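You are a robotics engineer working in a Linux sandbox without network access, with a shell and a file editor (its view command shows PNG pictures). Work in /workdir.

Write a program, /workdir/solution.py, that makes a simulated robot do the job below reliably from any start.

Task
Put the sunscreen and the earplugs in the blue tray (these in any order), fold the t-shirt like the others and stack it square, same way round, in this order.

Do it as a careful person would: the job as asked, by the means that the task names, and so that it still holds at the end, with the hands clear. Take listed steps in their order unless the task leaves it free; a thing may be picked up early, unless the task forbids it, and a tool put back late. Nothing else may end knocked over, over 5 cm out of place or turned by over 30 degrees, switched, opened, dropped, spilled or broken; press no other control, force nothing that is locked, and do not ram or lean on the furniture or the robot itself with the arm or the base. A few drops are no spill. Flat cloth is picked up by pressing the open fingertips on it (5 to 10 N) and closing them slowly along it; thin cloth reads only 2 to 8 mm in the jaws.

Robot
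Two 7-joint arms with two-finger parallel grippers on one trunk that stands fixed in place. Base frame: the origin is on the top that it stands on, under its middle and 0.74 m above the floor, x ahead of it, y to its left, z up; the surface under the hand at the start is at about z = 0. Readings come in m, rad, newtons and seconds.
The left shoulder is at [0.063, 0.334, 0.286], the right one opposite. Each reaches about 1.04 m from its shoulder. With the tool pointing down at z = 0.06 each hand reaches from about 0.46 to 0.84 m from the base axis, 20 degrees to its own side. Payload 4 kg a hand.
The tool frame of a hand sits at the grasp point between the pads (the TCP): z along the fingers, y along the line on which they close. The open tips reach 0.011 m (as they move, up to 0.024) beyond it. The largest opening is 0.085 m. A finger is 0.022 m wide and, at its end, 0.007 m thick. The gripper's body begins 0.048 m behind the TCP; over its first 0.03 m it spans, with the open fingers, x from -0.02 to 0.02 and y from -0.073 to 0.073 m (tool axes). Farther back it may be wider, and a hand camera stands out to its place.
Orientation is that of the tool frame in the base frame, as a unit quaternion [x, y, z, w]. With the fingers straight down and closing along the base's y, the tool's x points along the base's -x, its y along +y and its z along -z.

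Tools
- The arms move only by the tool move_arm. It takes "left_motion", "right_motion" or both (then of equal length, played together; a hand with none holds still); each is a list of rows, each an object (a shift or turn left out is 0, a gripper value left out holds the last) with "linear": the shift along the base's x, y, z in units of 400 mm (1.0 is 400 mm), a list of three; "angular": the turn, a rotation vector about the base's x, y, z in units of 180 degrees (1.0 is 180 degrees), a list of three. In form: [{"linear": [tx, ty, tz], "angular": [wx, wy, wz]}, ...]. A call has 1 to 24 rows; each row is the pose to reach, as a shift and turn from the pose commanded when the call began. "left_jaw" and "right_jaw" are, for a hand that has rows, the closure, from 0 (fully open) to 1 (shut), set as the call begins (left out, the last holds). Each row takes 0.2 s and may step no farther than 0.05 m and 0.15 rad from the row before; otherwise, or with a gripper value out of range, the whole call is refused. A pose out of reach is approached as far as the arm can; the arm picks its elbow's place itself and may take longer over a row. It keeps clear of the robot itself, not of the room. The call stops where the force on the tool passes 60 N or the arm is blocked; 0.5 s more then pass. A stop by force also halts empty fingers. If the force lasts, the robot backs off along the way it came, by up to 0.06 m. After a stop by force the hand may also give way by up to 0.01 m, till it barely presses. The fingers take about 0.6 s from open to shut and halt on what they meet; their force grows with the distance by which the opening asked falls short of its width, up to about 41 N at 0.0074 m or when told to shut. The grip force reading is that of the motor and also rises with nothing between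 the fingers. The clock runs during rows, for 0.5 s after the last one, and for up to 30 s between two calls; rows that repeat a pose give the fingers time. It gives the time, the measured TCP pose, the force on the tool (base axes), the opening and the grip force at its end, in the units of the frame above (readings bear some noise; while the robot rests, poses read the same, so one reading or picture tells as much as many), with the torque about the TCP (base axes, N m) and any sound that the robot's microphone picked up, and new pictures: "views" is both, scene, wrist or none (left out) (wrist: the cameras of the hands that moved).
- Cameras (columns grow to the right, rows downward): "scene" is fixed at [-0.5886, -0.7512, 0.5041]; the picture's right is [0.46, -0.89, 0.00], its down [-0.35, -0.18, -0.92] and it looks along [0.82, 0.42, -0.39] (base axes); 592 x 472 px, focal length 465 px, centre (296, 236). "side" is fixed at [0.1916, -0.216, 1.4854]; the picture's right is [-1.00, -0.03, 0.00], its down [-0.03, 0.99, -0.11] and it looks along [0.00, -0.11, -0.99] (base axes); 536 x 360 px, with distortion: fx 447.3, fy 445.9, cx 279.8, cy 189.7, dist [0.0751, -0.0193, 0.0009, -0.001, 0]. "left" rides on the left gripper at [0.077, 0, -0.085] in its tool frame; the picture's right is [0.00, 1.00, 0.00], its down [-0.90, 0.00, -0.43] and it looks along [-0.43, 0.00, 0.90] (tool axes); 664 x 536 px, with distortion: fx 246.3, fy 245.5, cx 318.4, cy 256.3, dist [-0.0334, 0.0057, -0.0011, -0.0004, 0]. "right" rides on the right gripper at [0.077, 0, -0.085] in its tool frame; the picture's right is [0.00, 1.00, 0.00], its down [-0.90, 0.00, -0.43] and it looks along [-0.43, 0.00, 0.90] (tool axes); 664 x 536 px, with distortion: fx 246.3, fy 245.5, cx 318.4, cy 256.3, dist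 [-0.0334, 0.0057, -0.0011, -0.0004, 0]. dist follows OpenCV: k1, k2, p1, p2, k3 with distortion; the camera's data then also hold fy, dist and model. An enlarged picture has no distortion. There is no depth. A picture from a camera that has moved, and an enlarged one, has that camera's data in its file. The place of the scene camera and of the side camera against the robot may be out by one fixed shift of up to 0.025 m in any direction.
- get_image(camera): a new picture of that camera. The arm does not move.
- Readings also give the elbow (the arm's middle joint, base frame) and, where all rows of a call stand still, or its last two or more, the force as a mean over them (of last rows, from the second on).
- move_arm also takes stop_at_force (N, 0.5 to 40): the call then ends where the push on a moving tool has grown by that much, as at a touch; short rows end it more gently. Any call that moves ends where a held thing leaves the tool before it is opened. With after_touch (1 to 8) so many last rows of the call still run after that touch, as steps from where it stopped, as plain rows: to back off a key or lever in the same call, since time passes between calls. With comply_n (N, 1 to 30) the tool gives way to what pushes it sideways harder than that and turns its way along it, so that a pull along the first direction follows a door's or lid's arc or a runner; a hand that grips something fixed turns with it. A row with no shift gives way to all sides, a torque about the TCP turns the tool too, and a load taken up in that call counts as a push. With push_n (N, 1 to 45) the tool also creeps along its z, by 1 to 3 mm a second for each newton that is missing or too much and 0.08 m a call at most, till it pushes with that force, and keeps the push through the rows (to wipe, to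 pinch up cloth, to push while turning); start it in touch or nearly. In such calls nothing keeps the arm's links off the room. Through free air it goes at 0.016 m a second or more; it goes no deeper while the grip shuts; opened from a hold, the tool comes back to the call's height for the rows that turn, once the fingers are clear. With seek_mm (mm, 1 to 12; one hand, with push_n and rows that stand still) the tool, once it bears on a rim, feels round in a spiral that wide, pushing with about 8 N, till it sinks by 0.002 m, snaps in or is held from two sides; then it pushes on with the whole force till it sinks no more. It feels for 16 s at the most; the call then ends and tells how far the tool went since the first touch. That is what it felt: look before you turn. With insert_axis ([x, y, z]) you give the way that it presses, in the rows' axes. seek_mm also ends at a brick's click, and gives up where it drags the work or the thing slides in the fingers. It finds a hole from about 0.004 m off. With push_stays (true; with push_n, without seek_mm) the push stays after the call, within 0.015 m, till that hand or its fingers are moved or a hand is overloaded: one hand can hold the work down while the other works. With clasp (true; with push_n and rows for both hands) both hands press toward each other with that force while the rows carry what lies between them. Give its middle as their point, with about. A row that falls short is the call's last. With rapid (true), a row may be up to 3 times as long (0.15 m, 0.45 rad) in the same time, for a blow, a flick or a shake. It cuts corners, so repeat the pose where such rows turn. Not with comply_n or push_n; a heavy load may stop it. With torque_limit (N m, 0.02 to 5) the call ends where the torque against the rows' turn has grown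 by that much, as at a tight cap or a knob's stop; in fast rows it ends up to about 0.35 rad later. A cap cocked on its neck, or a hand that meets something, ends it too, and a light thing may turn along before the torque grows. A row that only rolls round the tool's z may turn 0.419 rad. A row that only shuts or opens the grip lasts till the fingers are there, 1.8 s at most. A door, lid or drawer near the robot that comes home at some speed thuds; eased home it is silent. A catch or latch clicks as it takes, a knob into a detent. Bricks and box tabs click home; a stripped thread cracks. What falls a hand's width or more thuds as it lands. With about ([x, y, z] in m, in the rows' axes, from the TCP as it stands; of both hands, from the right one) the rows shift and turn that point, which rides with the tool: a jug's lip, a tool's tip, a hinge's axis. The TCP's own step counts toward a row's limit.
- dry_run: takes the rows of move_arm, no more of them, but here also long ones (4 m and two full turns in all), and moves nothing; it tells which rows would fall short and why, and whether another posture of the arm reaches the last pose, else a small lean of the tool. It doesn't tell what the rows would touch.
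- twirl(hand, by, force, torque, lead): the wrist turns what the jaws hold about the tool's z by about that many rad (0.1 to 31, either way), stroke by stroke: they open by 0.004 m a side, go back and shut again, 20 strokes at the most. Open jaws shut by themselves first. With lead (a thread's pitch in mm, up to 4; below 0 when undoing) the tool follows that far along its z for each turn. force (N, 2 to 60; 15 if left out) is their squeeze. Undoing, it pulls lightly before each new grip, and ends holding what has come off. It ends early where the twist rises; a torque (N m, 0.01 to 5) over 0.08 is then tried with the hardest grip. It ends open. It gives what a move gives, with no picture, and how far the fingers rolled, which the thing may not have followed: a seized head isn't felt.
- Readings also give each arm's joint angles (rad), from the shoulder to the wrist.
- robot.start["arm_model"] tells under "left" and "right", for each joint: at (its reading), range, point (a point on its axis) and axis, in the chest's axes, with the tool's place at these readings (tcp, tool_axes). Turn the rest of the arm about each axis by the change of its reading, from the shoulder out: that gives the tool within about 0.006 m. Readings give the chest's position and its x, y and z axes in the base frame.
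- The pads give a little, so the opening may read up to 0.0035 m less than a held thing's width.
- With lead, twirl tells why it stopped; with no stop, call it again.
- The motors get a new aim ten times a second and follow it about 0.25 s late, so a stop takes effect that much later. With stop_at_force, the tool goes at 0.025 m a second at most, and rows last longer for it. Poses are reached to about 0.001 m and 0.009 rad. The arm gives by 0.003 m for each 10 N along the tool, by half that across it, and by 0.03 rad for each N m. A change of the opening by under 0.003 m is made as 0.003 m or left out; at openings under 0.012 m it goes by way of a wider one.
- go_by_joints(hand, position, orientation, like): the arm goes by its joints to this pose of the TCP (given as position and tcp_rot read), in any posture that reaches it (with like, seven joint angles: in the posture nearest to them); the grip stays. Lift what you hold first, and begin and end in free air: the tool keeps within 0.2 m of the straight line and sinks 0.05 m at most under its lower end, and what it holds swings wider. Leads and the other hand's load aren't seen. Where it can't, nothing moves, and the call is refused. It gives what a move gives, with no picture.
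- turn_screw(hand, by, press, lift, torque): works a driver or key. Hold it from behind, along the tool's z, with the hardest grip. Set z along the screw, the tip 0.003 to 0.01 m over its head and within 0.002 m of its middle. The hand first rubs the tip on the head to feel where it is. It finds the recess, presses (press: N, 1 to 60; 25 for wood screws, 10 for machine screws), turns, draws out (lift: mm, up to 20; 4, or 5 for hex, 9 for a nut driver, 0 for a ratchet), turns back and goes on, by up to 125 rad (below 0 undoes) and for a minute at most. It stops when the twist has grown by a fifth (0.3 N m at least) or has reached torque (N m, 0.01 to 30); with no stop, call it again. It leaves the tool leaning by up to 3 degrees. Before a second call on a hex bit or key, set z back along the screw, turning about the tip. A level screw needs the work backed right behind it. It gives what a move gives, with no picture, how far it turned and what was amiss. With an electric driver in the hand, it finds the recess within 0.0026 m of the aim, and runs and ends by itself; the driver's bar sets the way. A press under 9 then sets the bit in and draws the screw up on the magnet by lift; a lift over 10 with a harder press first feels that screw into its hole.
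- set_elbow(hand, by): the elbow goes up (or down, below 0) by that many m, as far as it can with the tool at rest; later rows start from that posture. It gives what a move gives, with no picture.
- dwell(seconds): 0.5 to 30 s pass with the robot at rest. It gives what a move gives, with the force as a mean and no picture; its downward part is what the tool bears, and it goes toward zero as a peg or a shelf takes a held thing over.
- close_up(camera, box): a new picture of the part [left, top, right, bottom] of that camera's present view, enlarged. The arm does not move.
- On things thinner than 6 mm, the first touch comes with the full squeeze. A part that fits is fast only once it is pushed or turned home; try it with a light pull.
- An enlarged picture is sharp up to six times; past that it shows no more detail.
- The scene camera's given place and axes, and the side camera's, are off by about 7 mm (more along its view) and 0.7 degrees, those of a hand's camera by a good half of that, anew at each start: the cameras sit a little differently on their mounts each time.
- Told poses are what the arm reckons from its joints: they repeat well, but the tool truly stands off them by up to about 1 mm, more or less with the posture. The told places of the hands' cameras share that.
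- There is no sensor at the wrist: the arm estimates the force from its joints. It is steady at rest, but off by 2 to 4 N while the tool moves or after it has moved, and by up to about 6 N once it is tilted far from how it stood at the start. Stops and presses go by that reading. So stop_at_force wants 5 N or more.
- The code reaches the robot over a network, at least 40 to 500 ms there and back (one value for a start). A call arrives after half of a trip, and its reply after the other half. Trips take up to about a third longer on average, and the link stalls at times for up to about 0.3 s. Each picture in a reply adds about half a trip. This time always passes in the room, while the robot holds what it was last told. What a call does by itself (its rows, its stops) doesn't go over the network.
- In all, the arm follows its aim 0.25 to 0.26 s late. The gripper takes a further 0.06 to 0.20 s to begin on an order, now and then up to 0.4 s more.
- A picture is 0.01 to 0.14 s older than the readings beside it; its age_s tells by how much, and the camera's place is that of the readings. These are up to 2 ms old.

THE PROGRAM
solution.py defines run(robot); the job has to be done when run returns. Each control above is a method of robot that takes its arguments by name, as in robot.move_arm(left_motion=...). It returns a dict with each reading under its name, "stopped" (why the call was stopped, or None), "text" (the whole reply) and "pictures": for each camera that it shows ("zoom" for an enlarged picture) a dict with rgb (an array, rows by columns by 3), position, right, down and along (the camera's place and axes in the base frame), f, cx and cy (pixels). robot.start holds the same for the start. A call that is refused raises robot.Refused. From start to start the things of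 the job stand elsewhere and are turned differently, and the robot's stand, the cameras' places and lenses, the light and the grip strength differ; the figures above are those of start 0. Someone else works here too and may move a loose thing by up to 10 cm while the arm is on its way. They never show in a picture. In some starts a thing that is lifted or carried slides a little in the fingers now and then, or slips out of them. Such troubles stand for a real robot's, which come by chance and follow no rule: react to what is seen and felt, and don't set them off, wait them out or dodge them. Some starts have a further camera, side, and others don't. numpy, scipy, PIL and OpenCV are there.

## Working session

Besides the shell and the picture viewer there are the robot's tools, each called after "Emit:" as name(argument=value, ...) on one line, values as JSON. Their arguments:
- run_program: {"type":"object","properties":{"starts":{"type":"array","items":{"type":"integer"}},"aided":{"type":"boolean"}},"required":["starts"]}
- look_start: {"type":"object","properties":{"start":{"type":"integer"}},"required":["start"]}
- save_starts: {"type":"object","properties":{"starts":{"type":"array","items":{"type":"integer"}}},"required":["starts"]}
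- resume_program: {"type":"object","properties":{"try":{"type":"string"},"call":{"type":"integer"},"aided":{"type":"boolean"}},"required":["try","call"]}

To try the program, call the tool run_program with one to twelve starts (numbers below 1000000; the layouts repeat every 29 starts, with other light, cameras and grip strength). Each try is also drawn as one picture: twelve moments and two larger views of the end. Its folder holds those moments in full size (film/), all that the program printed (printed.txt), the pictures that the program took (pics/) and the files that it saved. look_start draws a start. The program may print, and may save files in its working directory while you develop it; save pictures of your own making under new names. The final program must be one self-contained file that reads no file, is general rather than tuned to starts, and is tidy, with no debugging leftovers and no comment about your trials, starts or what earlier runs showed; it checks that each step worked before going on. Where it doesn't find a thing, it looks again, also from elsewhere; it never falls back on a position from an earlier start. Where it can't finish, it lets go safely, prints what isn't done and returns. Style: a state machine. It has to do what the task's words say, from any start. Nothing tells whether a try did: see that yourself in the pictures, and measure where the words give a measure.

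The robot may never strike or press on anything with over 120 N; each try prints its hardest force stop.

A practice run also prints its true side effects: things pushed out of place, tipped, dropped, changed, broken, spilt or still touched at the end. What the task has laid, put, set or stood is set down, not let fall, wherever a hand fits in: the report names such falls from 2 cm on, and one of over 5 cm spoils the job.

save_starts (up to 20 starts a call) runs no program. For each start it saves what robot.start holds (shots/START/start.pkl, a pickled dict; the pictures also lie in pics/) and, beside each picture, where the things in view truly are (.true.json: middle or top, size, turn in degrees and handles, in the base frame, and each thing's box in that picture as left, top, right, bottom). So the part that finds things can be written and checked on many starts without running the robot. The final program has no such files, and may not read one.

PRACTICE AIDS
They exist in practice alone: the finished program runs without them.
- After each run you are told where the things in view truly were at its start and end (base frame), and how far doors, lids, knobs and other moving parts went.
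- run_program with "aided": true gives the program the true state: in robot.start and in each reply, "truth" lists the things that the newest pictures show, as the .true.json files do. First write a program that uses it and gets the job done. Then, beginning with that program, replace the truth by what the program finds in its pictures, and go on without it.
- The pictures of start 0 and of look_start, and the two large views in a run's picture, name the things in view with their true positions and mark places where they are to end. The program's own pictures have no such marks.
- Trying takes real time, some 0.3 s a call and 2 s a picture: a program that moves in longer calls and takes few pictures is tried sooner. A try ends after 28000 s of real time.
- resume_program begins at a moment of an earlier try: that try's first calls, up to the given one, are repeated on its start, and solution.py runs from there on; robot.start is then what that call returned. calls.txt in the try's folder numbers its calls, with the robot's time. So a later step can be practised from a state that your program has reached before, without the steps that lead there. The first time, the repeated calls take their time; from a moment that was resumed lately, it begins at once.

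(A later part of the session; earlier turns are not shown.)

```bash
cd /workdir/dev; cat src/d_job.py
```

```text
# ---------------------------------------------------------------- the job

# Places to look from, for the left hand and the right one: x, y, z, yaw.
TOUR = [((0.45, 0.62, 0.42, 180), (0.45, -0.58, 0.42, 180)),
        ((0.45, 0.22, 0.42, 180), (0.45, -0.18, 0.42, 180)),
        ((0.27, 0.15, 0.32, 125), (0.27, -0.15, 0.32, 235)),
        ((0.36, 0.40, 0.38, 230), (0.27, -0.58, 0.34, 150))]
SECOND_TOUR = [((0.30, 0.68, 0.36, 215), (0.25, -0.80, 0.36, 130)),
               ((0.55, 0.45, 0.38, 180), (0.55, -0.62, 0.38, 180)),
               ((0.55, 0.10, 0.38, 160), (0.45, -0.35, 0.30, 180)),
               ((0.25, 0.04, 0.30, 165), (0.33, -0.45, 0.30, 205))]
PARKED = {'left': (vec(0.40, 0.66, 0.35), down(200)), 'right': (vec(0.25, -0.78, 0.35), down(130))}
LOOK = 0.42
TRAY_SPOTS = {'sunscreen': (-0.055, -0.02), 'earplugs': (0.055, 0.0)}

# The shirt's right fold line: how far from the hem's corner, how far from the middle, how long between the hands.
FOLD_FROM_HEM_CORNER, FOLD_FROM_MIDDLE, FOLD_LINE = 0.1, 0.139, 0.635
# Laying the hanging shirt in a zigzag: how far the hands are short of where they let go, and their height.
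ZIGZAG_OUT = ((0.053, 0.513), (0.053, 0.513), (0.053, 0.493), (0.171, 0.386), (0.293, 0.303))
ZIGZAG_BACK = ((0.21, 0.24), (0.093, 0.123), (0.0, 0.03))
# The cross fold: how far from the collar, how far apart the hands take it, and how much they stretch it.
CROSS_FOLD, SPAN, STRETCH = 0.381, 0.178, 0.014
# How much nearer to the collar a hand pinches when it is the far one, so that the two halves hang in line.
SKEW = {'left': 0.0, 'right': 0.005}
# Pinches that are tilted inward by this many degrees keep the hanging sides from unrolling.
CURL = {'left': 16, 'right': 20}
# The largest y of the pile at which both hands reach over it.
BOTH_HANDS_REACH = 0.51
# Rounds of tucking: what overhang calls for it, and how far the fingers go in, since the cloth springs back.
TUCKS = ((0.01, 0.031), (0.013, 0.039))
# The least opening of jaws that hold a pinch of the spread shirt, and of the shirt with a side folded under it.
SINGLE, DOUBLE = 0.0028, 0.005
NEAT = 0.025
DEV = dict(items=1)  #D


class Job:
    """A state machine: each state is a method that returns the next one."""

    def __init__(self, robot):
        self.rig = Rig(robot)
        self.tries = Counter()
        self.holding = set()
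        self.items = dict.fromkeys(TRAY_SPOTS)
        self.mounts = self.tray = self.cloth = self.pile = self.pile_home = self.pattern = self.strip = None
        self.shirt_step = self.fold_sides
        self.flaw = 'the t-shirt is not folded and stacked'

    def count(self, step, most):
        self.tries[step] += 1
        if self.tries[step] > most:
            raise Hopeless('%s did not work in %d tries' % (step, most))

    # ------------------------------------------------------------ looking

    def settle(self, stage):
        """Bring the hands to a stage with the elbows up and the wrists unwound."""
        waiting = list(stage)
        for hand in waiting * 2:
            if hand in waiting and self.rig.swing(hand, stage[hand]):
                waiting.remove(hand)
        for hand in waiting:
            self.rig.go({hand: stage[hand]})

    def view(self, hand):
        return View(hand, self.rig.picture(hand), self.mounts[hand] if self.mounts else np.zeros(6))

    def look(self, settle=False, **places):
        """Pictures from straight above these places."""
        stage = {hand: reach(hand, level(place, LOOK) - X * 0.03, 180) for hand, place in places.items()}
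        if settle:
            self.settle(stage)
        self.rig.go(stage, opening=dict.fromkeys(stage, FULL_OPENING))
        return [self.view(hand) for hand in stage]

    def tour(self, stops):
        stages = [{hand: reach(hand, vec(*s[:3]), s[3]) for hand, s in zip(HANDS, pair)} for pair in stops]
        self.settle(stages[0])
        views = []
        for stage in stages:
            self.rig.go(stage, opening=dict.fromkeys(HANDS, FULL_OPENING))
            views += [self.view(hand) for hand in HANDS]
        return views

    def unstowed(self):
        return [name for name, item in self.items.items()
                if item is None or self.tray is None or self.tray.room(item.centre) < item.kind.radius - 0.005]

    def survey(self):
        """Find everything on the table and choose the next step."""
        views = []
        for stops, least in ((TOUR, 0.6), (SECOND_TOUR, 0.42)):
            views += self.tour(stops)
            self.mounts = self.mounts or calibrate(views)
            self.tray, self.pile = find_tray(views), self.pile or find_pile(views)
            sunscreen = find_item(SUNSCREEN, views, least)
            self.items = {'sunscreen': sunscreen, 'earplugs': find_item(EARPLUGS, views, least, sunscreen)}
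            missing = [name for name, thing in dict(self.items, tray=self.tray, pile=self.pile).items() if thing is None]
            if not missing:
                self.cloth = loose_cloth(views, self.pile)[::20]
                note(self.tray, self.pile, self.items)  #D
                variants(self, globals())  #D
                if not DEV['items']: return self.shirt_step  #D
                return self.stow if self.unstowed() else self.shirt_step
        raise Trouble('not found: ' + ', '.join(missing))

    # ------------------------------------------------------------ the things for the tray

    def hover_to_stow(self, item):
        """Bring a hand over the item; gives the hand, its approach, its carry and its way into the tray."""
        rig, wish = self.rig, self.tray.point(*TRAY_SPOTS[item.kind.name])
        others = [other.capsule() for other in self.items.values() if other is not item]
        for hand in ('right', 'left'):
            self.settle({OTHER[hand]: PARKED[OTHER[hand]]})
            obstacles = TRUNK + COLUMNS + others + rig.links(OTHER[hand])
            for _, grip, joints in grasps(hand, item, obstacles + self.tray.rim())[:10]:
                spots = places(hand, item, grip[-1], self.tray, wish, obstacles)
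                descent = [{hand: pose} for pose in grip[1:]]
                if not (spots and rig.swing(hand, grip[0], joints) and rig.can_reach(*descent)):
                    continue
                for _, turn, place, _ in spots[:30:3]:
                    for carry in carries(hand, item, grip[-1], place[-1], turn, obstacles, self.tray, self.cloth)[:2]:
                        if rig.can_reach(*descent, *carry, {hand: place[-1]}, {hand: place[1]}):
                            return hand, grip, carry, place
        raise Trouble('no way to bring the %s to the tray' % item.kind.name)

    def still_there(self, hand, item):
        views = [self.view(hand)]
        found = refined(rated(replace(item), views), views)
        note('still', round(found.score, 2), found.centre - item.centre)  #D
        return found.score > 0.3 and norm(found.centre - item.centre) < 0.012

    def stow(self):
        rig, name = self.rig, self.unstowed()[0]
        self.count('stowing the ' + name, 6)
        item = self.items[name]
        hand, (hover, short, grip), carry, (above, beside, place) = self.hover_to_stow(item)
        arrived = (rig.move({hand: short}) and self.still_there(hand, item)
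                   and rig.move({hand: ((short[0] + grip[0]) / 2, grip[1])}, stop_at_force=10) and self.still_there(hand, item)
                   and rig.move({hand: grip}, stop_at_force=10) and self.still_there(hand, item))
        if arrived:
            rig.stay([hand], opening={hand: 0.0})
        if not arrived or abs(rig.opening(hand) - 2 * item.kind.radius) > 0.012:
            print('missed', name, arrived, rig.opening(hand))  #D
            rig.stay([hand], opening={hand: FULL_OPENING})
            rig.move({hand: short}, {hand: hover}, step=0.03)
            return self.survey
        self.holding = {hand}
        held, poses = rig.opening(hand), [stage[hand] for stage in carry]
        for k in range(0, len(poses), 4):
            # Jaws that have closed further hold the thing higher up, so it hangs lower.
            least = grip[0][2] + item.slack() + 0.035 if rig.opening(hand) < held - 0.003 else 0
            rig.go(*[{hand: (level(point, max(point[2], least)), rot)} for point, rot in poses[k:k + 4]], step=0.04)
        rig.go({hand: (place[0] + Z * item.slack(), place[1])}, step=0.025)
        self.set_down(hand, place[0][2] - 0.008)
        rig.move({hand: beside}, {hand: above}, step=0.03)
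        return self.survey

    def set_down(self, hand, lowest):
        """Lower what the hand holds till it rests, and loosen the fingers."""
        rig = self.rig
        point, rot = rig.pose(hand)
        for force in (6, 10):
            rig.move({hand: (level(point, lowest), rot)}, stop_at_force=force)
            if rig.pose(hand)[0][2] < lowest + 0.016:
                break
        rig.stay([hand], opening={hand: rig.opening(hand) + 0.018})
        self.holding.discard(hand)

    # ------------------------------------------------------------ folding

    def pinch(self, hand, point, hold, opening, force, thickness):
        """Press the open fingertips on the cloth at the point and close them, till they have a good hold."""
        rig = self.rig
        for more, least in enumerate((thickness, thickness, SINGLE)):
            rig.go({hand: reach(hand, point + Z * 0.1, *hold)}, opening={hand: opening + 0.006 * more})
            rig.go({hand: reach(hand, point + Z * 0.031, *hold)})
            push = force + 1.5 * more + float(np.clip(rig.push(hand), 0, 5))
            for _ in range(4):
                height = rig.pose(hand)[0][2]
                rig.stay([hand], 4, push_n=push)
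                if height - rig.pose(hand)[0][2] < 0.0008:
                    break
            self.holding.add(hand)
            rig.stay([hand], push_n=push, opening={hand: 0.0})
            print('pinch', hand, round(push, 1), round(rig.opening(hand) * 1000, 1))  #D
            if rig.opening(hand) > least:
                return
            rig.stay([hand], opening={hand: opening})
        raise Trouble('the fingers caught no cloth')

    def carry_cloth(self, *stages, **options):
        self.rig.go(*stages, shortfalls=10, **options)
        if min(self.rig.opening(hand) for hand in self.holding) < 0.001:
            raise Trouble('the cloth slipped out of the fingers')

    def let_go(self):
        print('held', [round(self.rig.opening(hand) * 1000, 1) for hand in HANDS])  #D
        self.rig.stay(HANDS, opening=dict.fromkeys(HANDS, 0.053))
        self.holding.clear()
        self.rig.go(self.rig.shifted(HANDS, Z * 0.1), step=0.04, shortfalls=3)

    def spread_shirt(self):
        middle, views = self.cloth[:, 1].mean() if len(self.cloth) else 0.0, []
        for x, left, right in ((0.33, 0.2, -0.12), (0.53, 0.15, -0.2), (0.42, 0.28, -0.05), (0.42, 0.05, -0.28)):
            views += self.look(not views, left=vec(x, middle + left), right=vec(x, middle + right))
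            shirt = find_shirt(views, self.pile) if len(views) > 2 else None
            if shirt:
                return shirt
        raise Hopeless('the t-shirt does not lie spread out')

    def fold_sides(self):
        """Lift the shirt by its right fold line and lay it in a zigzag, so that both sides end up under it."""
        self.count('folding the sides', 3)
        rig, shirt = self.rig, self.spread_shirt()
        hem = shirt.inside_edge(shirt.corner + FOLD_FROM_HEM_CORNER * shirt.across, shirt.hemward, 0.027)
        shoulder = shirt.inside_edge(shirt.collar - FOLD_FROM_MIDDLE * shirt.across, -shirt.hemward, 0.026)
        note('hem', hem, 'shoulder', shoulder)  #D
        way = 1 if hem[1] > -0.28 else -1
        hem_hand, shoulder_hand = HANDS[::way]
        yaw = azimuth(shirt.hemward) + 180
        holds = {hem_hand: level_pinch(hem_hand, hem, yaw, 0.6),
                 shoulder_hand: level_pinch(shoulder_hand, shoulder, yaw + 10, 0.6)}
        note(holds)  #D

        self.settle({hem_hand: PARKED[hem_hand]})
        rig.go({shoulder_hand: reach(shoulder_hand, shoulder + Z * 0.2, *holds[shoulder_hand])})
        self.pinch(shoulder_hand, shoulder, holds[shoulder_hand], 0.052, 6, SINGLE)
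        if way < 0:
            shoulder = shoulder + vec(0.02, 0.06, 0)
            holds[shoulder_hand] = holds[shoulder_hand][0], 20 * heading(-130)
            self.carry_cloth({shoulder_hand: reach(shoulder_hand, shoulder + Z * 0.07, *holds[shoulder_hand])}, step=0.03)
        rig.go({hem_hand: reach(hem_hand, hem + Z * 0.24, *holds[hem_hand])})
        self.pinch(hem_hand, hem, holds[hem_hand], 0.052, 5, SINGLE)

        if way > 0:
            release = vec(0.605, self.tray.centre[1] + self.tray.width / 2 + 0.365, 0)
        else:
            release = vec(0.32, min(p[1] for p, _, _ in self.pile.rim()) - 0.375, 0)
        direction = azimuth(hem - shoulder)

        def line(middle, length, turned, lean=0.0):
            turn = (90 * way - direction) * turned
            ends = {hem_hand: 1, shoulder_hand: -1}
            return {hand: reach(hand, middle + ends[hand] * heading(direction + turn) * length / 2,
                                holds[hand][0] + turn, holds[hand][1] * (1 - turned) + lean * X) for hand in HANDS}

        def zigzag(points):
            return [line(release + vec(-way * short, 0, z), FOLD_LINE, 1, np.interp(z, (0.3, 0.5), (0, 25)))
                    for short, z in points]

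        start, gap, hang = (hem + shoulder) / 2, norm(hem - shoulder), release - X * way * ZIGZAG_OUT[0][0]
        self.carry_cloth(line(start + Z * 0.12, gap + 0.03, 0), line((start + hang) / 2 + Z * 0.35, gap + 0.08, 0.3),
                         line(0.2 * start + 0.8 * hang + Z * 0.52, 0.56, 0.62, 15), line(hang + Z * 0.54, 0.62, 1, 25))
        self.carry_cloth(*zigzag(ZIGZAG_OUT), step=0.03)
        self.carry_cloth(*zigzag(ZIGZAG_BACK), step=0.025)
        self.let_go()
        self.strip = Strip(release - way * vec(0.135, 0.35, 0), way * Y, 0.69, 0.27)
        self.shirt_step = self.check_strip
        return self.check_strip

    def measure_strip(self, settle):
        middle, views = self.strip.collar + self.strip.hemward * 0.35, []
        for shift in (0 * X, -0.08 * X, 0.05 * X):
            views += self.look(settle, left=middle + shift + Y * 0.2, right=middle + shift - Y * 0.2)
            strip = find_strip(views, self.pile, self.strip.hemward)
            if strip:
                return strip
        raise Hopeless('the t-shirt does not lie in a strip')

    def check_strip(self):
        self.strip = self.measure_strip(False)
        print('strip', np.round([self.strip.length, self.strip.width], 3))  #D
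        if not (0.62 < self.strip.length < 0.76 and 0.22 < self.strip.width < 0.34):
            raise Hopeless('the sides of the t-shirt are not folded in')
        self.shirt_step = self.fetch_pile
        return self.fetch_pile

    # ------------------------------------------------------------ stacking

    def over_pile(self):
        """The height of the cloth on the pile, and a picture from straight above it."""
        views = [view for across in (-0.1, 0.1, 0.0) for view in self.look(left=self.pile.point(0, across))]
        return cloth_level(views, GRID[::3, ::3][self.pile.room(GRID[::3, ::3]) > 0.02]), views[-1]

    def locate_pile(self):
        for shift in (0.0, 0.1, -0.1):
            guess = replace(self.pile, centre=self.pile.point(0, shift))
            found = track(self.look(left=guess.centre)[0], self.pattern, guess)
            if found:
                note('located', np.round(found.centre - self.pile.centre, 3), round(found.yaw - self.pile.yaw, 1))  #D
                return found
        raise Trouble('the pile is not where it should be')

    def pile_astray(self):
        return self.pile_home is not None and norm(self.pile.centre - self.pile_home.centre) > 0.03

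    def push_pile(self, centre, yaw):
        """Slide the pile there with the left hand's two open fingers against its side."""
        rig, pile = self.rig, self.pile
        shift, turn = level(centre - pile.centre), wrap(yaw - pile.yaw)
        along, across = about_z(-pile.yaw - turn / 2).apply(shift)[:2]
        side = -np.sign(across)
        contact = side * pile.width / 2 * np.clip(along / across, -0.6, 0.6)

        def stage(k, back, z):
            moved = replace(pile, centre=pile.centre + shift * k, yaw=pile.yaw + turn * k)
            at = moved.point(contact, side * (pile.width / 2 + 0.0065 + back), z)
            return {'left': reach('left', at, moved.yaw + 180 + 90 * side, -side * 22 * heading(moved.yaw + 90))}

        rig.go(stage(0, 0.06, 0.25), stage(0, 0.04, 0.06), opening={'left': FULL_OPENING})
        rig.go(stage(0, 0.03, 0.0215), stop_at_force=15)
        rig.go(*[stage(k, 0, 0.0215) for k in (0, 0.5, 1)], step=0.012)
        self.pile = replace(pile, centre=centre, yaw=yaw)
        rig.go(stage(1, 0.035, 0.025), stage(1, 0.07, 0.2))

    def fetch_pile(self):
        """Measure the pile, and slide it nearer if the right hand can't reach it."""
        self.count('reaching the pile', 6)
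        if self.pile_home is None:
            top, view = self.over_pile()
            self.pile = self.pile_home = folded_at([view], self.pile, top) or self.pile
            self.pattern = pattern_on(view, self.pile, 0.012)
            note('pile', self.pile)  #D
        else:
            self.pile = self.locate_pile()
        if self.pile.centre[1] < BOTH_HANDS_REACH + 0.025:
            return self.stack
        self.push_pile(vec(np.clip(self.pile.centre[0], 0.40, 0.43), BOTH_HANDS_REACH, 0), 0.0)
        return self.fetch_pile

    def stack(self):
        """Lift the strip by its middle, so that it hangs double, and lay it on the pile collar first."""
        self.count('stacking', 3)
        rig, pile, strip = self.rig, self.pile, self.measure_strip(True)
        # Sliding the pile may rumple the hem, so the earlier measure is the better one unless the strip has moved.
        if norm(strip.collar - self.strip.collar) < 0.02 and strip.hemward @ self.strip.hemward > 0.998:
            strip = self.strip
        middle = strip.collar + strip.hemward * CROSS_FOLD
        far, near = HANDS[::-1] if strip.hemward[1] > 0 else HANDS
        outward = SIDE[far] * np.cross(Z, strip.hemward)
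        yaw, turn = azimuth(outward) + 180, wrap(pile.yaw - azimuth(strip.hemward))
        between = outward * SPAN - strip.hemward * SKEW[far]
        points = {far: middle + between / 2, near: middle - between / 2}
        holds = {far: level_pinch(far, points[far], yaw, 2.0), near: (yaw, 10 * outward)}
        note('middle', middle, yaw, holds[far], turn)  #D

        def line(centre, turned):
            stage = {}
            for hand, side in ((far, 1), (near, -1)):
                first_yaw, way = holds[hand][0], side * about_z(turn * turned).apply(outward)
                point = centre + way * (SPAN + STRETCH) / 2
                now = max(first_yaw + (yaw + turn - first_yaw) * turned, azimuth(point - SHOULDER[hand]) + 25)
                stage[hand] = reach(hand, point, now, -np.interp(turned, (0, 1), (12, CURL[hand])) * way)
            return stage

        self.settle({near: PARKED[near]})
        rig.go({far: reach(far, points[far] + Z * 0.2, *holds[far])})
        self.pinch(far, points[far], holds[far], 0.06, 8, DOUBLE)
        self.carry_cloth({far: reach(far, points[far] + Z * 0.04, holds[far][0], -12 * outward)}, turn=0.1)
        rig.go({near: line(middle + Z * 0.24 - outward * 0.07, 0)[near]})
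        self.pinch(near, points[near], holds[near], 0.06, 8, DOUBLE)

        end, ahead = pile.point(pile.length / 2 - 0.012, 0, pile.top), heading(pile.yaw)
        start, high = end - ahead * (CROSS_FOLD - 0.003), pile.top + 0.42
        self.carry_cloth(line(middle + Z * 0.15, 0), line(middle + Z * high, 0), step=0.04)
        self.carry_cloth(*[line(level(middle + (start - middle) * k, high), turned)
                           for k, turned in ((0.3, 0.4), (0.65, 0.8), (1, 1))], step=0.03, turn=0.1)
        self.carry_cloth(line(start + Z * 0.394, 1), line(start + Z * 0.379, 1),
                         *[line(end - ahead * short + Z * z, 1) for short, z in ((0.19, 0.194), (0.06, 0.074), (0, 0.038))],
                         step=0.03)
        self.shirt_step = self.tuck_sides
        self.let_go()
        rig.move({**rig.shifted(['left'], vec(-0.05, 0.1, 0.1)), **rig.shifted(['right'], vec(-0.08, -0.15, 0.1))})
        return self.tuck_sides

    def tuck_sides(self):
        """Scoop up the edges that hang over the pile's sides and push them in, each with the hand on its side."""
        rig, pile = self.rig, self.pile
        self.shirt_step = self.check_stack
        aside = {'right': reach('right', vec(0.45, pile.centre[1] - 0.55, 0.35), 200)}
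        self.settle({**aside, 'left': reach('left', level(pile.centre, LOOK), 180)})
        for allowed, depth in TUCKS:
            view = self.look(left=pile.centre)[0]
            edges = {hand: overhang(view, pile, SIDE[hand]) for hand in HANDS}
            print('edges', np.round(np.array(list(edges.values())).ravel() * 1000).astype(int))  #D
            spots = {hand: np.clip(along, -0.085, 0.11) for hand, (far, along) in edges.items() if allowed < far < 0.05}
            if not spots:
                break
            if depth == TUCKS[0][1]: keep(self, view, 0.06)  #D

            def stage(out, z):
                return {hand: reach(hand, pile.point(along, SIDE[hand] * (pile.width / 2 + 0.011 + out), z),
                                    pile.yaw + 270, -SIDE[hand] * 20 * heading(pile.yaw + 90))
                        for hand, along in spots.items()}

            rig.go(stage(0.075, 0.2), stage(0.06, 0.07), opening=dict.fromkeys(spots, 0.06))
            rig.go(stage(0.055, 0.042), stop_at_force=15)
            rig.go(stage(0.012, 0.042), stage(0, 0.063), stage(-depth, 0.063), step=0.01)
            rig.go(stage(0.045, 0.068), stage(0.075, 0.2))
            rig.go(aside)
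        return self.check_stack

    def check_stack(self):
        """Compare the new top of the pile with the old one."""
        pile = self.pile
        top, view = self.over_pile()
        print('edges', np.round(np.array([overhang(view, pile, s) for s in (1, -1)]).ravel() * 1000).astype(int))  #D
        shirt, outline = track(view, self.pattern, replace(pile, top=top)), folded_at([view], pile, (top + pile.top) / 2)
        keep(self, view, top)  #D
        print('stack', shirt and (np.round(pile.local(shirt.centre), 3), round(shirt.yaw - pile.yaw, 1)), outline and np.round([*pile.local(outline.centre), outline.length, outline.width, top], 3))  #D
        if top < pile.top + 0.01 or shirt is None or outline is None:
            self.flaw = 'the t-shirt does not lie on the pile like the others'
        elif (max(*np.abs(pile.local(shirt.centre)), outline.length - pile.length, outline.width - pile.width) > NEAT
              or abs(shirt.yaw - pile.yaw) > 7):
            self.flaw = 'the t-shirt is not square with the pile'
        else:
            self.flaw = None
        self.pile = replace(pile, top=top)
        self.pattern = pattern_on(view, self.pile, 0.012)
        self.shirt_step = self.return_pile
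        return self.return_pile

    def return_pile(self):
        self.count('putting the pile back', 6)
        self.pile = self.locate_pile()
        if self.pile_astray():
            self.push_pile(self.pile_home.centre, self.pile_home.yaw)
            return self.return_pile
        self.shirt_step = None
        if self.tries['putting the pile back'] > 1: keep(self, None, 0.06)  #D
        return None if not DEV['items'] else self.survey  #D
        return self.survey

    # ------------------------------------------------------------ when something goes wrong

    def free_hands(self):
        """Set down whatever is held and raise the hands."""
        rig = self.rig
        rig.wait(0.8)
        for hand in sorted(self.holding):
            if rig.opening(hand) > 0.001:
                self.set_down(hand, 0.03 if rig.opening(hand) > 0.02 else 0.06)
        self.holding.clear()
        rig.stay(HANDS, opening={hand: max(rig.opening(hand), 0.05) for hand in HANDS})
        for hand in HANDS:
            point, rot = rig.pose(hand)
            back = point - 0.06 * rot.apply(Z)
            if point[2] < HOVER:
                rig.move({hand: (back, rot)}, {hand: (level(back, max(back[2], HOVER)), rot)}, step=0.03)

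    def recover(self, why):
        print('Trouble: %s.' % why)
        note('TROUBLE', why)  #D
        self.tries['recovering'] += 1
        try:
            self.free_hands()
        except self.rig.robot.Refused as refusal:
            print('Trouble: %s.' % refusal)
        if self.tries['recovering'] > 8:
            return None
        if not isinstance(why, Hopeless):
            return self.survey
        if self.pile_astray() and self.shirt_step != self.return_pile:
            self.shirt_step = self.return_pile
            return self.survey
        return None

    def report(self):
        undone = ['%s not in the tray' % name for name in self.unstowed()]
        undone += [self.flaw] if self.flaw else []
        undone += ['the pile is not back in its place'] if self.pile_astray() else []
        print('Not done: %s.' % '; '.join(undone) if undone else 'Done.')


def run(robot):
    job = Job(robot)
    state = job.survey
    while state:
        note('STATE', state.__name__)  #D
        try:
            state = state()
        except (Trouble, robot.Refused) as why:
            state = job.recover(why)
    job.report()
```

```bash
cd /workdir/dev; cat src/a_base.py
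```

```text
"""Stow the sunscreen and the earplugs in the tray, fold the t-shirt and stack it on its pile."""
import itertools
import re
from collections import Counter
from dataclasses import dataclass, replace

import cv2
import numpy as np
from scipy.optimize import least_squares
from scipy.spatial.transform import Rotation as Rot

HANDS = ('left', 'right')
SIDE = {'left': 1, 'right': -1}
OTHER = {'left': 'right', 'right': 'left'}
X, Y, Z = np.eye(3)


class Trouble(Exception):
    """A step did not work out."""


class Hopeless(Trouble):
    """Trying again won't help."""


# ---------------------------------------------------------------- geometry

def vec(*values):
    return np.array(values, float)


def norm(v):
    return float(np.linalg.norm(v))


def unit(v):
    return v / max(norm(v), 1e-9)


def heading(degrees):
    """Level unit vector at this azimuth."""
    a = np.radians(degrees)
    return vec(np.cos(a), np.sin(a), 0)


def azimuth(v):
    return float(np.degrees(np.arctan2(v[1], v[0])))


def wrap(degrees):
    return (degrees + 180) % 360 - 180


def level(p, z=0.0):
    return vec(p[0], p[1], z)


def about_z(degrees):
    return Rot.from_euler('z', degrees, degrees=True)


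def down(yaw, lean=(0, 0, 0)):
    """Fingers down, camera at azimuth yaw + 180; lean is a level vector (degrees) that the tips point to."""
    return Rot.from_rotvec(np.cross(lean, Z), degrees=True) * about_z(yaw) * Rot.from_quat([0, 1, 0, 0])


def clearance(balls, capsules):
    """Least gap between balls (x, y, z, radius) and capsules (end, end, radius)."""
    a, b, radius = (np.array(part, float) for part in zip(*capsules))
    offset, axis = balls[:, None, :3] - a, b - a
    t = np.clip((offset * axis).sum(2) / np.maximum((axis * axis).sum(1), 1e-9), 0, 1)
    return float((np.linalg.norm(offset - t[..., None] * axis, axis=2) - radius - balls[:, 3:]).min())


# ---------------------------------------------------------------- the robot's build

SHOULDER = {hand: vec(0.06, 0.33 * SIDE[hand], 0.286) for hand in HANDS}
UPPER_ARM, FOREARM, WRIST = 0.4208, 0.3143, 0.3095
JOINT_LIMITS = vec(3.054, 2.199, 3.054, 2.53, 3.054, 2.042, 3.054)
FULL_OPENING = 0.0853
TRUNK = [(vec(0, 0, 0), vec(0, 0, 0.04), 0.055), (vec(-0.09, 0, 0.088), vec(0.05, 0, 0.088), 0.036),
         (vec(0, 0, 0.09), vec(-0.24, 0.03, 1.05), 0.03)]
COLUMNS = [(level(s), s, 0.05) for s in SHOULDER.values()] + [(s, s, 0.075) for s in SHOULDER.values()]


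def hand_balls(position, rot, opening=FULL_OPENING):
    """The gripper, its camera and the last link, as balls."""
    balls = [(0.086, 0, -0.103, 0.032)] + [(0, 0, -z, 0.043) for z in np.linspace(0.10, WRIST, 6)]
    for s in (1, -1):
        y = s * (opening / 2 + 0.001)
        balls += [(0, y, 0.006, 0.011), (0, y + s * 0.003, -0.015, 0.014), (0, y + s * 0.012, -0.045, 0.02),
                  (0, s * 0.03 + y / 2, -0.08, 0.024), (0.055, s * 0.025, -0.155, 0.025)]
    balls = np.array(balls)
    return np.c_[rot.apply(balls[:, :3]) + position, balls[:, 3]]


def zyz(matrix):
    return vec(np.arctan2(matrix[1, 2], matrix[0, 2]), np.arccos(np.clip(matrix[2, 2], -1, 1)),
               np.arctan2(matrix[2, 1], -matrix[2, 0]))


def posture(hand, position, rot, swivel=0.0, flip=False):
    """Joint angles and arm balls for a pose, the elbow swung outward by swivel; None if out of reach."""
    shoulder, wrist = SHOULDER[hand], position - WRIST * rot.apply(Z)
    span = norm(wrist - shoulder)
    if not 0.26 < span < 0.715:
        return None
    along = (wrist - shoulder) / span
    up = Rot.from_rotvec(-SIDE[hand] * swivel * along, degrees=True).apply(unit(Z - along * along[2]))
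    foot = (span ** 2 + UPPER_ARM ** 2 - FOREARM ** 2) / (2 * span)
    elbow = shoulder + foot * along + np.sqrt(UPPER_ARM ** 2 - foot ** 2) * up
    upper, fore = unit(elbow - shoulder), unit(wrist - elbow)
    hinge = unit(np.cross(upper, fore))
    first = zyz(np.c_[np.cross(hinge, upper), hinge, upper])
    last = zyz(np.c_[np.cross(hinge, fore), hinge, fore].T @ (rot * about_z(180)).as_matrix())
    if abs(first[2]) > np.pi / 2:
        first = first * (1, -1, 1) + (np.pi, 0, np.pi)
    if flip:
        last = last * (1, -1, 1) + (np.pi, 0, np.pi)
    s = SIDE[hand]
    joints = np.r_[first, np.arccos(upper @ fore), last] * (-s, 1, s, 1, s, 1, s)
    links = np.r_[np.linspace(shoulder, elbow, 7)[3:], np.linspace(elbow, wrist, 6)[1:]]
    return (joints + np.pi) % (2 * np.pi) - np.pi, np.c_[links, np.full(len(links), 0.05)]


def pivoted(position, rot):
    """The pose of a hand that stood upright at the position and has tilted about its fingertips."""
    return position - 0.02 * (rot.apply(Z) + Z), rot


def reach(hand, position, yaw, lean=(0, 0, 0)):
    """The pose asked for, leaning further outward or inward only as far as the arm demands."""
    outward = unit(level(position - SHOULDER[hand]))
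    for extra in sorted(range(-40, 80), key=abs):
        pose = pivoted(position, down(yaw, lean + extra * outward))
        found = posture(hand, *pose)
        if found and abs(found[0][5]) < 1.93:
            return pose
    return pivoted(position, down(yaw, lean))


# ---------------------------------------------------------------- moving

class Rig:
    """The two arms. A stage is a dict: hand -> (position, rotation)."""

    def __init__(self, robot):
        self.robot, self.reply = robot, robot.start
        trace(self)  #D

    def pose(self, hand):
        return vec(*self.reply[hand + '_position']), Rot.from_quat(self.reply[hand + '_tcp_rot'])

    def opening(self, hand):
        return self.reply[hand + '_opening']

    def push(self, hand):
        """The force that seems to push the hand back along its fingers."""
        return -float(vec(*self.reply[hand + '_contact_force']) @ self.pose(hand)[1].apply(Z))

    def links(self, hand):
        """The arm as it stands, as capsules."""
        position, rot = self.pose(hand)
        chain = [SHOULDER[hand], vec(*self.reply[hand + '_elbow']), position - WRIST * rot.apply(Z), position]
        return [(a, b, r) for a, b, r in zip(chain, chain[1:], (0.055, 0.05, 0.09))]

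    def motions(self, stages):
        return {hand + '_motion': [{'linear': ((s[hand][0] - self.pose(hand)[0]) / 0.4).tolist(),
                                    'angular': ((s[hand][1] * self.pose(hand)[1].inv()).as_rotvec() / np.pi).tolist()}
                                   for s in stages] for hand in stages[0]}

    def split(self, stages, step, turn):
        """Rows of at most this step and turn that pass through the stages."""
        rows, last = [], {hand: self.pose(hand) for hand in HANDS}
        for stage in stages:
            legs = {h: (stage[h][0] - last[h][0], (stage[h][1] * last[h][1].inv()).as_rotvec()) for h in stage}
            count = max(1, *(int(np.ceil(max(norm(d) / step, norm(w) / turn) - 1e-3)) for d, w in legs.values()))
            rows += [{h: (last[h][0] + d * k, Rot.from_rotvec(w * k) * last[h][1]) for h, (d, w) in legs.items()}
                     for k in np.arange(1, count + 1) / count]
            last = stage
        return rows

    def play(self, rows, opening=None, **options):
        """One call; true if it ran to its end."""
        jaws = {hand + '_jaw': float(np.clip(1 - width / FULL_OPENING, 0, 1)) for hand, width in (opening or {}).items()}
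        self.reply = self.robot.move_arm(**self.motions(rows), **jaws, **options)
        trace(self)  #D
        return not self.reply['stopped'] and 'out of reach' not in self.reply['text']

    def move(self, *stages, step=0.048, turn=0.145, opening=None, shortfalls=0, **options):
        """Go through the stages on straight lines, passing over so many rows out of reach; true if it got there."""
        while stages:
            rows = self.split(stages, step, turn)
            count = len(rows) if len(rows) <= 24 else min(24, (len(rows) + 1) // 2)
            if not self.play(rows[:count], opening, **options):
                short = re.search(r'out of reach.*?row (\d+)', self.reply['text'])
                if self.reply['stopped'] or not (short and shortfalls):
                    return False
                count, shortfalls = int(short.group(1)) + 1, shortfalls - 1
            stages, opening = rows[count:], None
        return True

    def go(self, *stages, **options):
        if not self.move(*stages, **options):
            raise Trouble('a move ended early: %s' % (self.reply['stopped'] or 'out of reach'))

    def stay(self, hands, rows=1, **options):
        return self.play([self.shifted(hands, 0)] * rows, **options)

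    def shifted(self, hands, by):
        return {hand: (self.pose(hand)[0] + by, self.pose(hand)[1]) for hand in hands}

    def can_reach(self, *stages):
        try:
            text = self.robot.dry_run(**self.motions(stages))['text']
        except self.robot.Refused:
            return False
        note('dry', text[:300])  #D
        return 'every row is in reach' in text

    def swing(self, hand, pose, joints=None):
        """Go by the joints, into a known posture; true if the arm got there."""
        if joints is None:
            joints = posture(hand, *pose)[0]
        try:
            self.reply = self.robot.go_by_joints(hand=hand, position=pose[0].tolist(),
                                                 orientation=pose[1].as_quat().tolist(), like=joints.tolist())
        except self.robot.Refused as why:  #D
            note('refused', why); return False  #D
        except self.robot.Refused:
            return False
        trace(self)  #D
        return not self.reply['stopped'] and norm(self.pose(hand)[0] - pose[0]) < 0.01

    def wait(self, seconds):
        self.reply = self.robot.dwell(seconds=seconds)
        trace(self)  #D

    def picture(self, hand):
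        reply = self.robot.get_image(camera=hand)
        saw(reply)  #D
        return reply['pictures'][hand]
```

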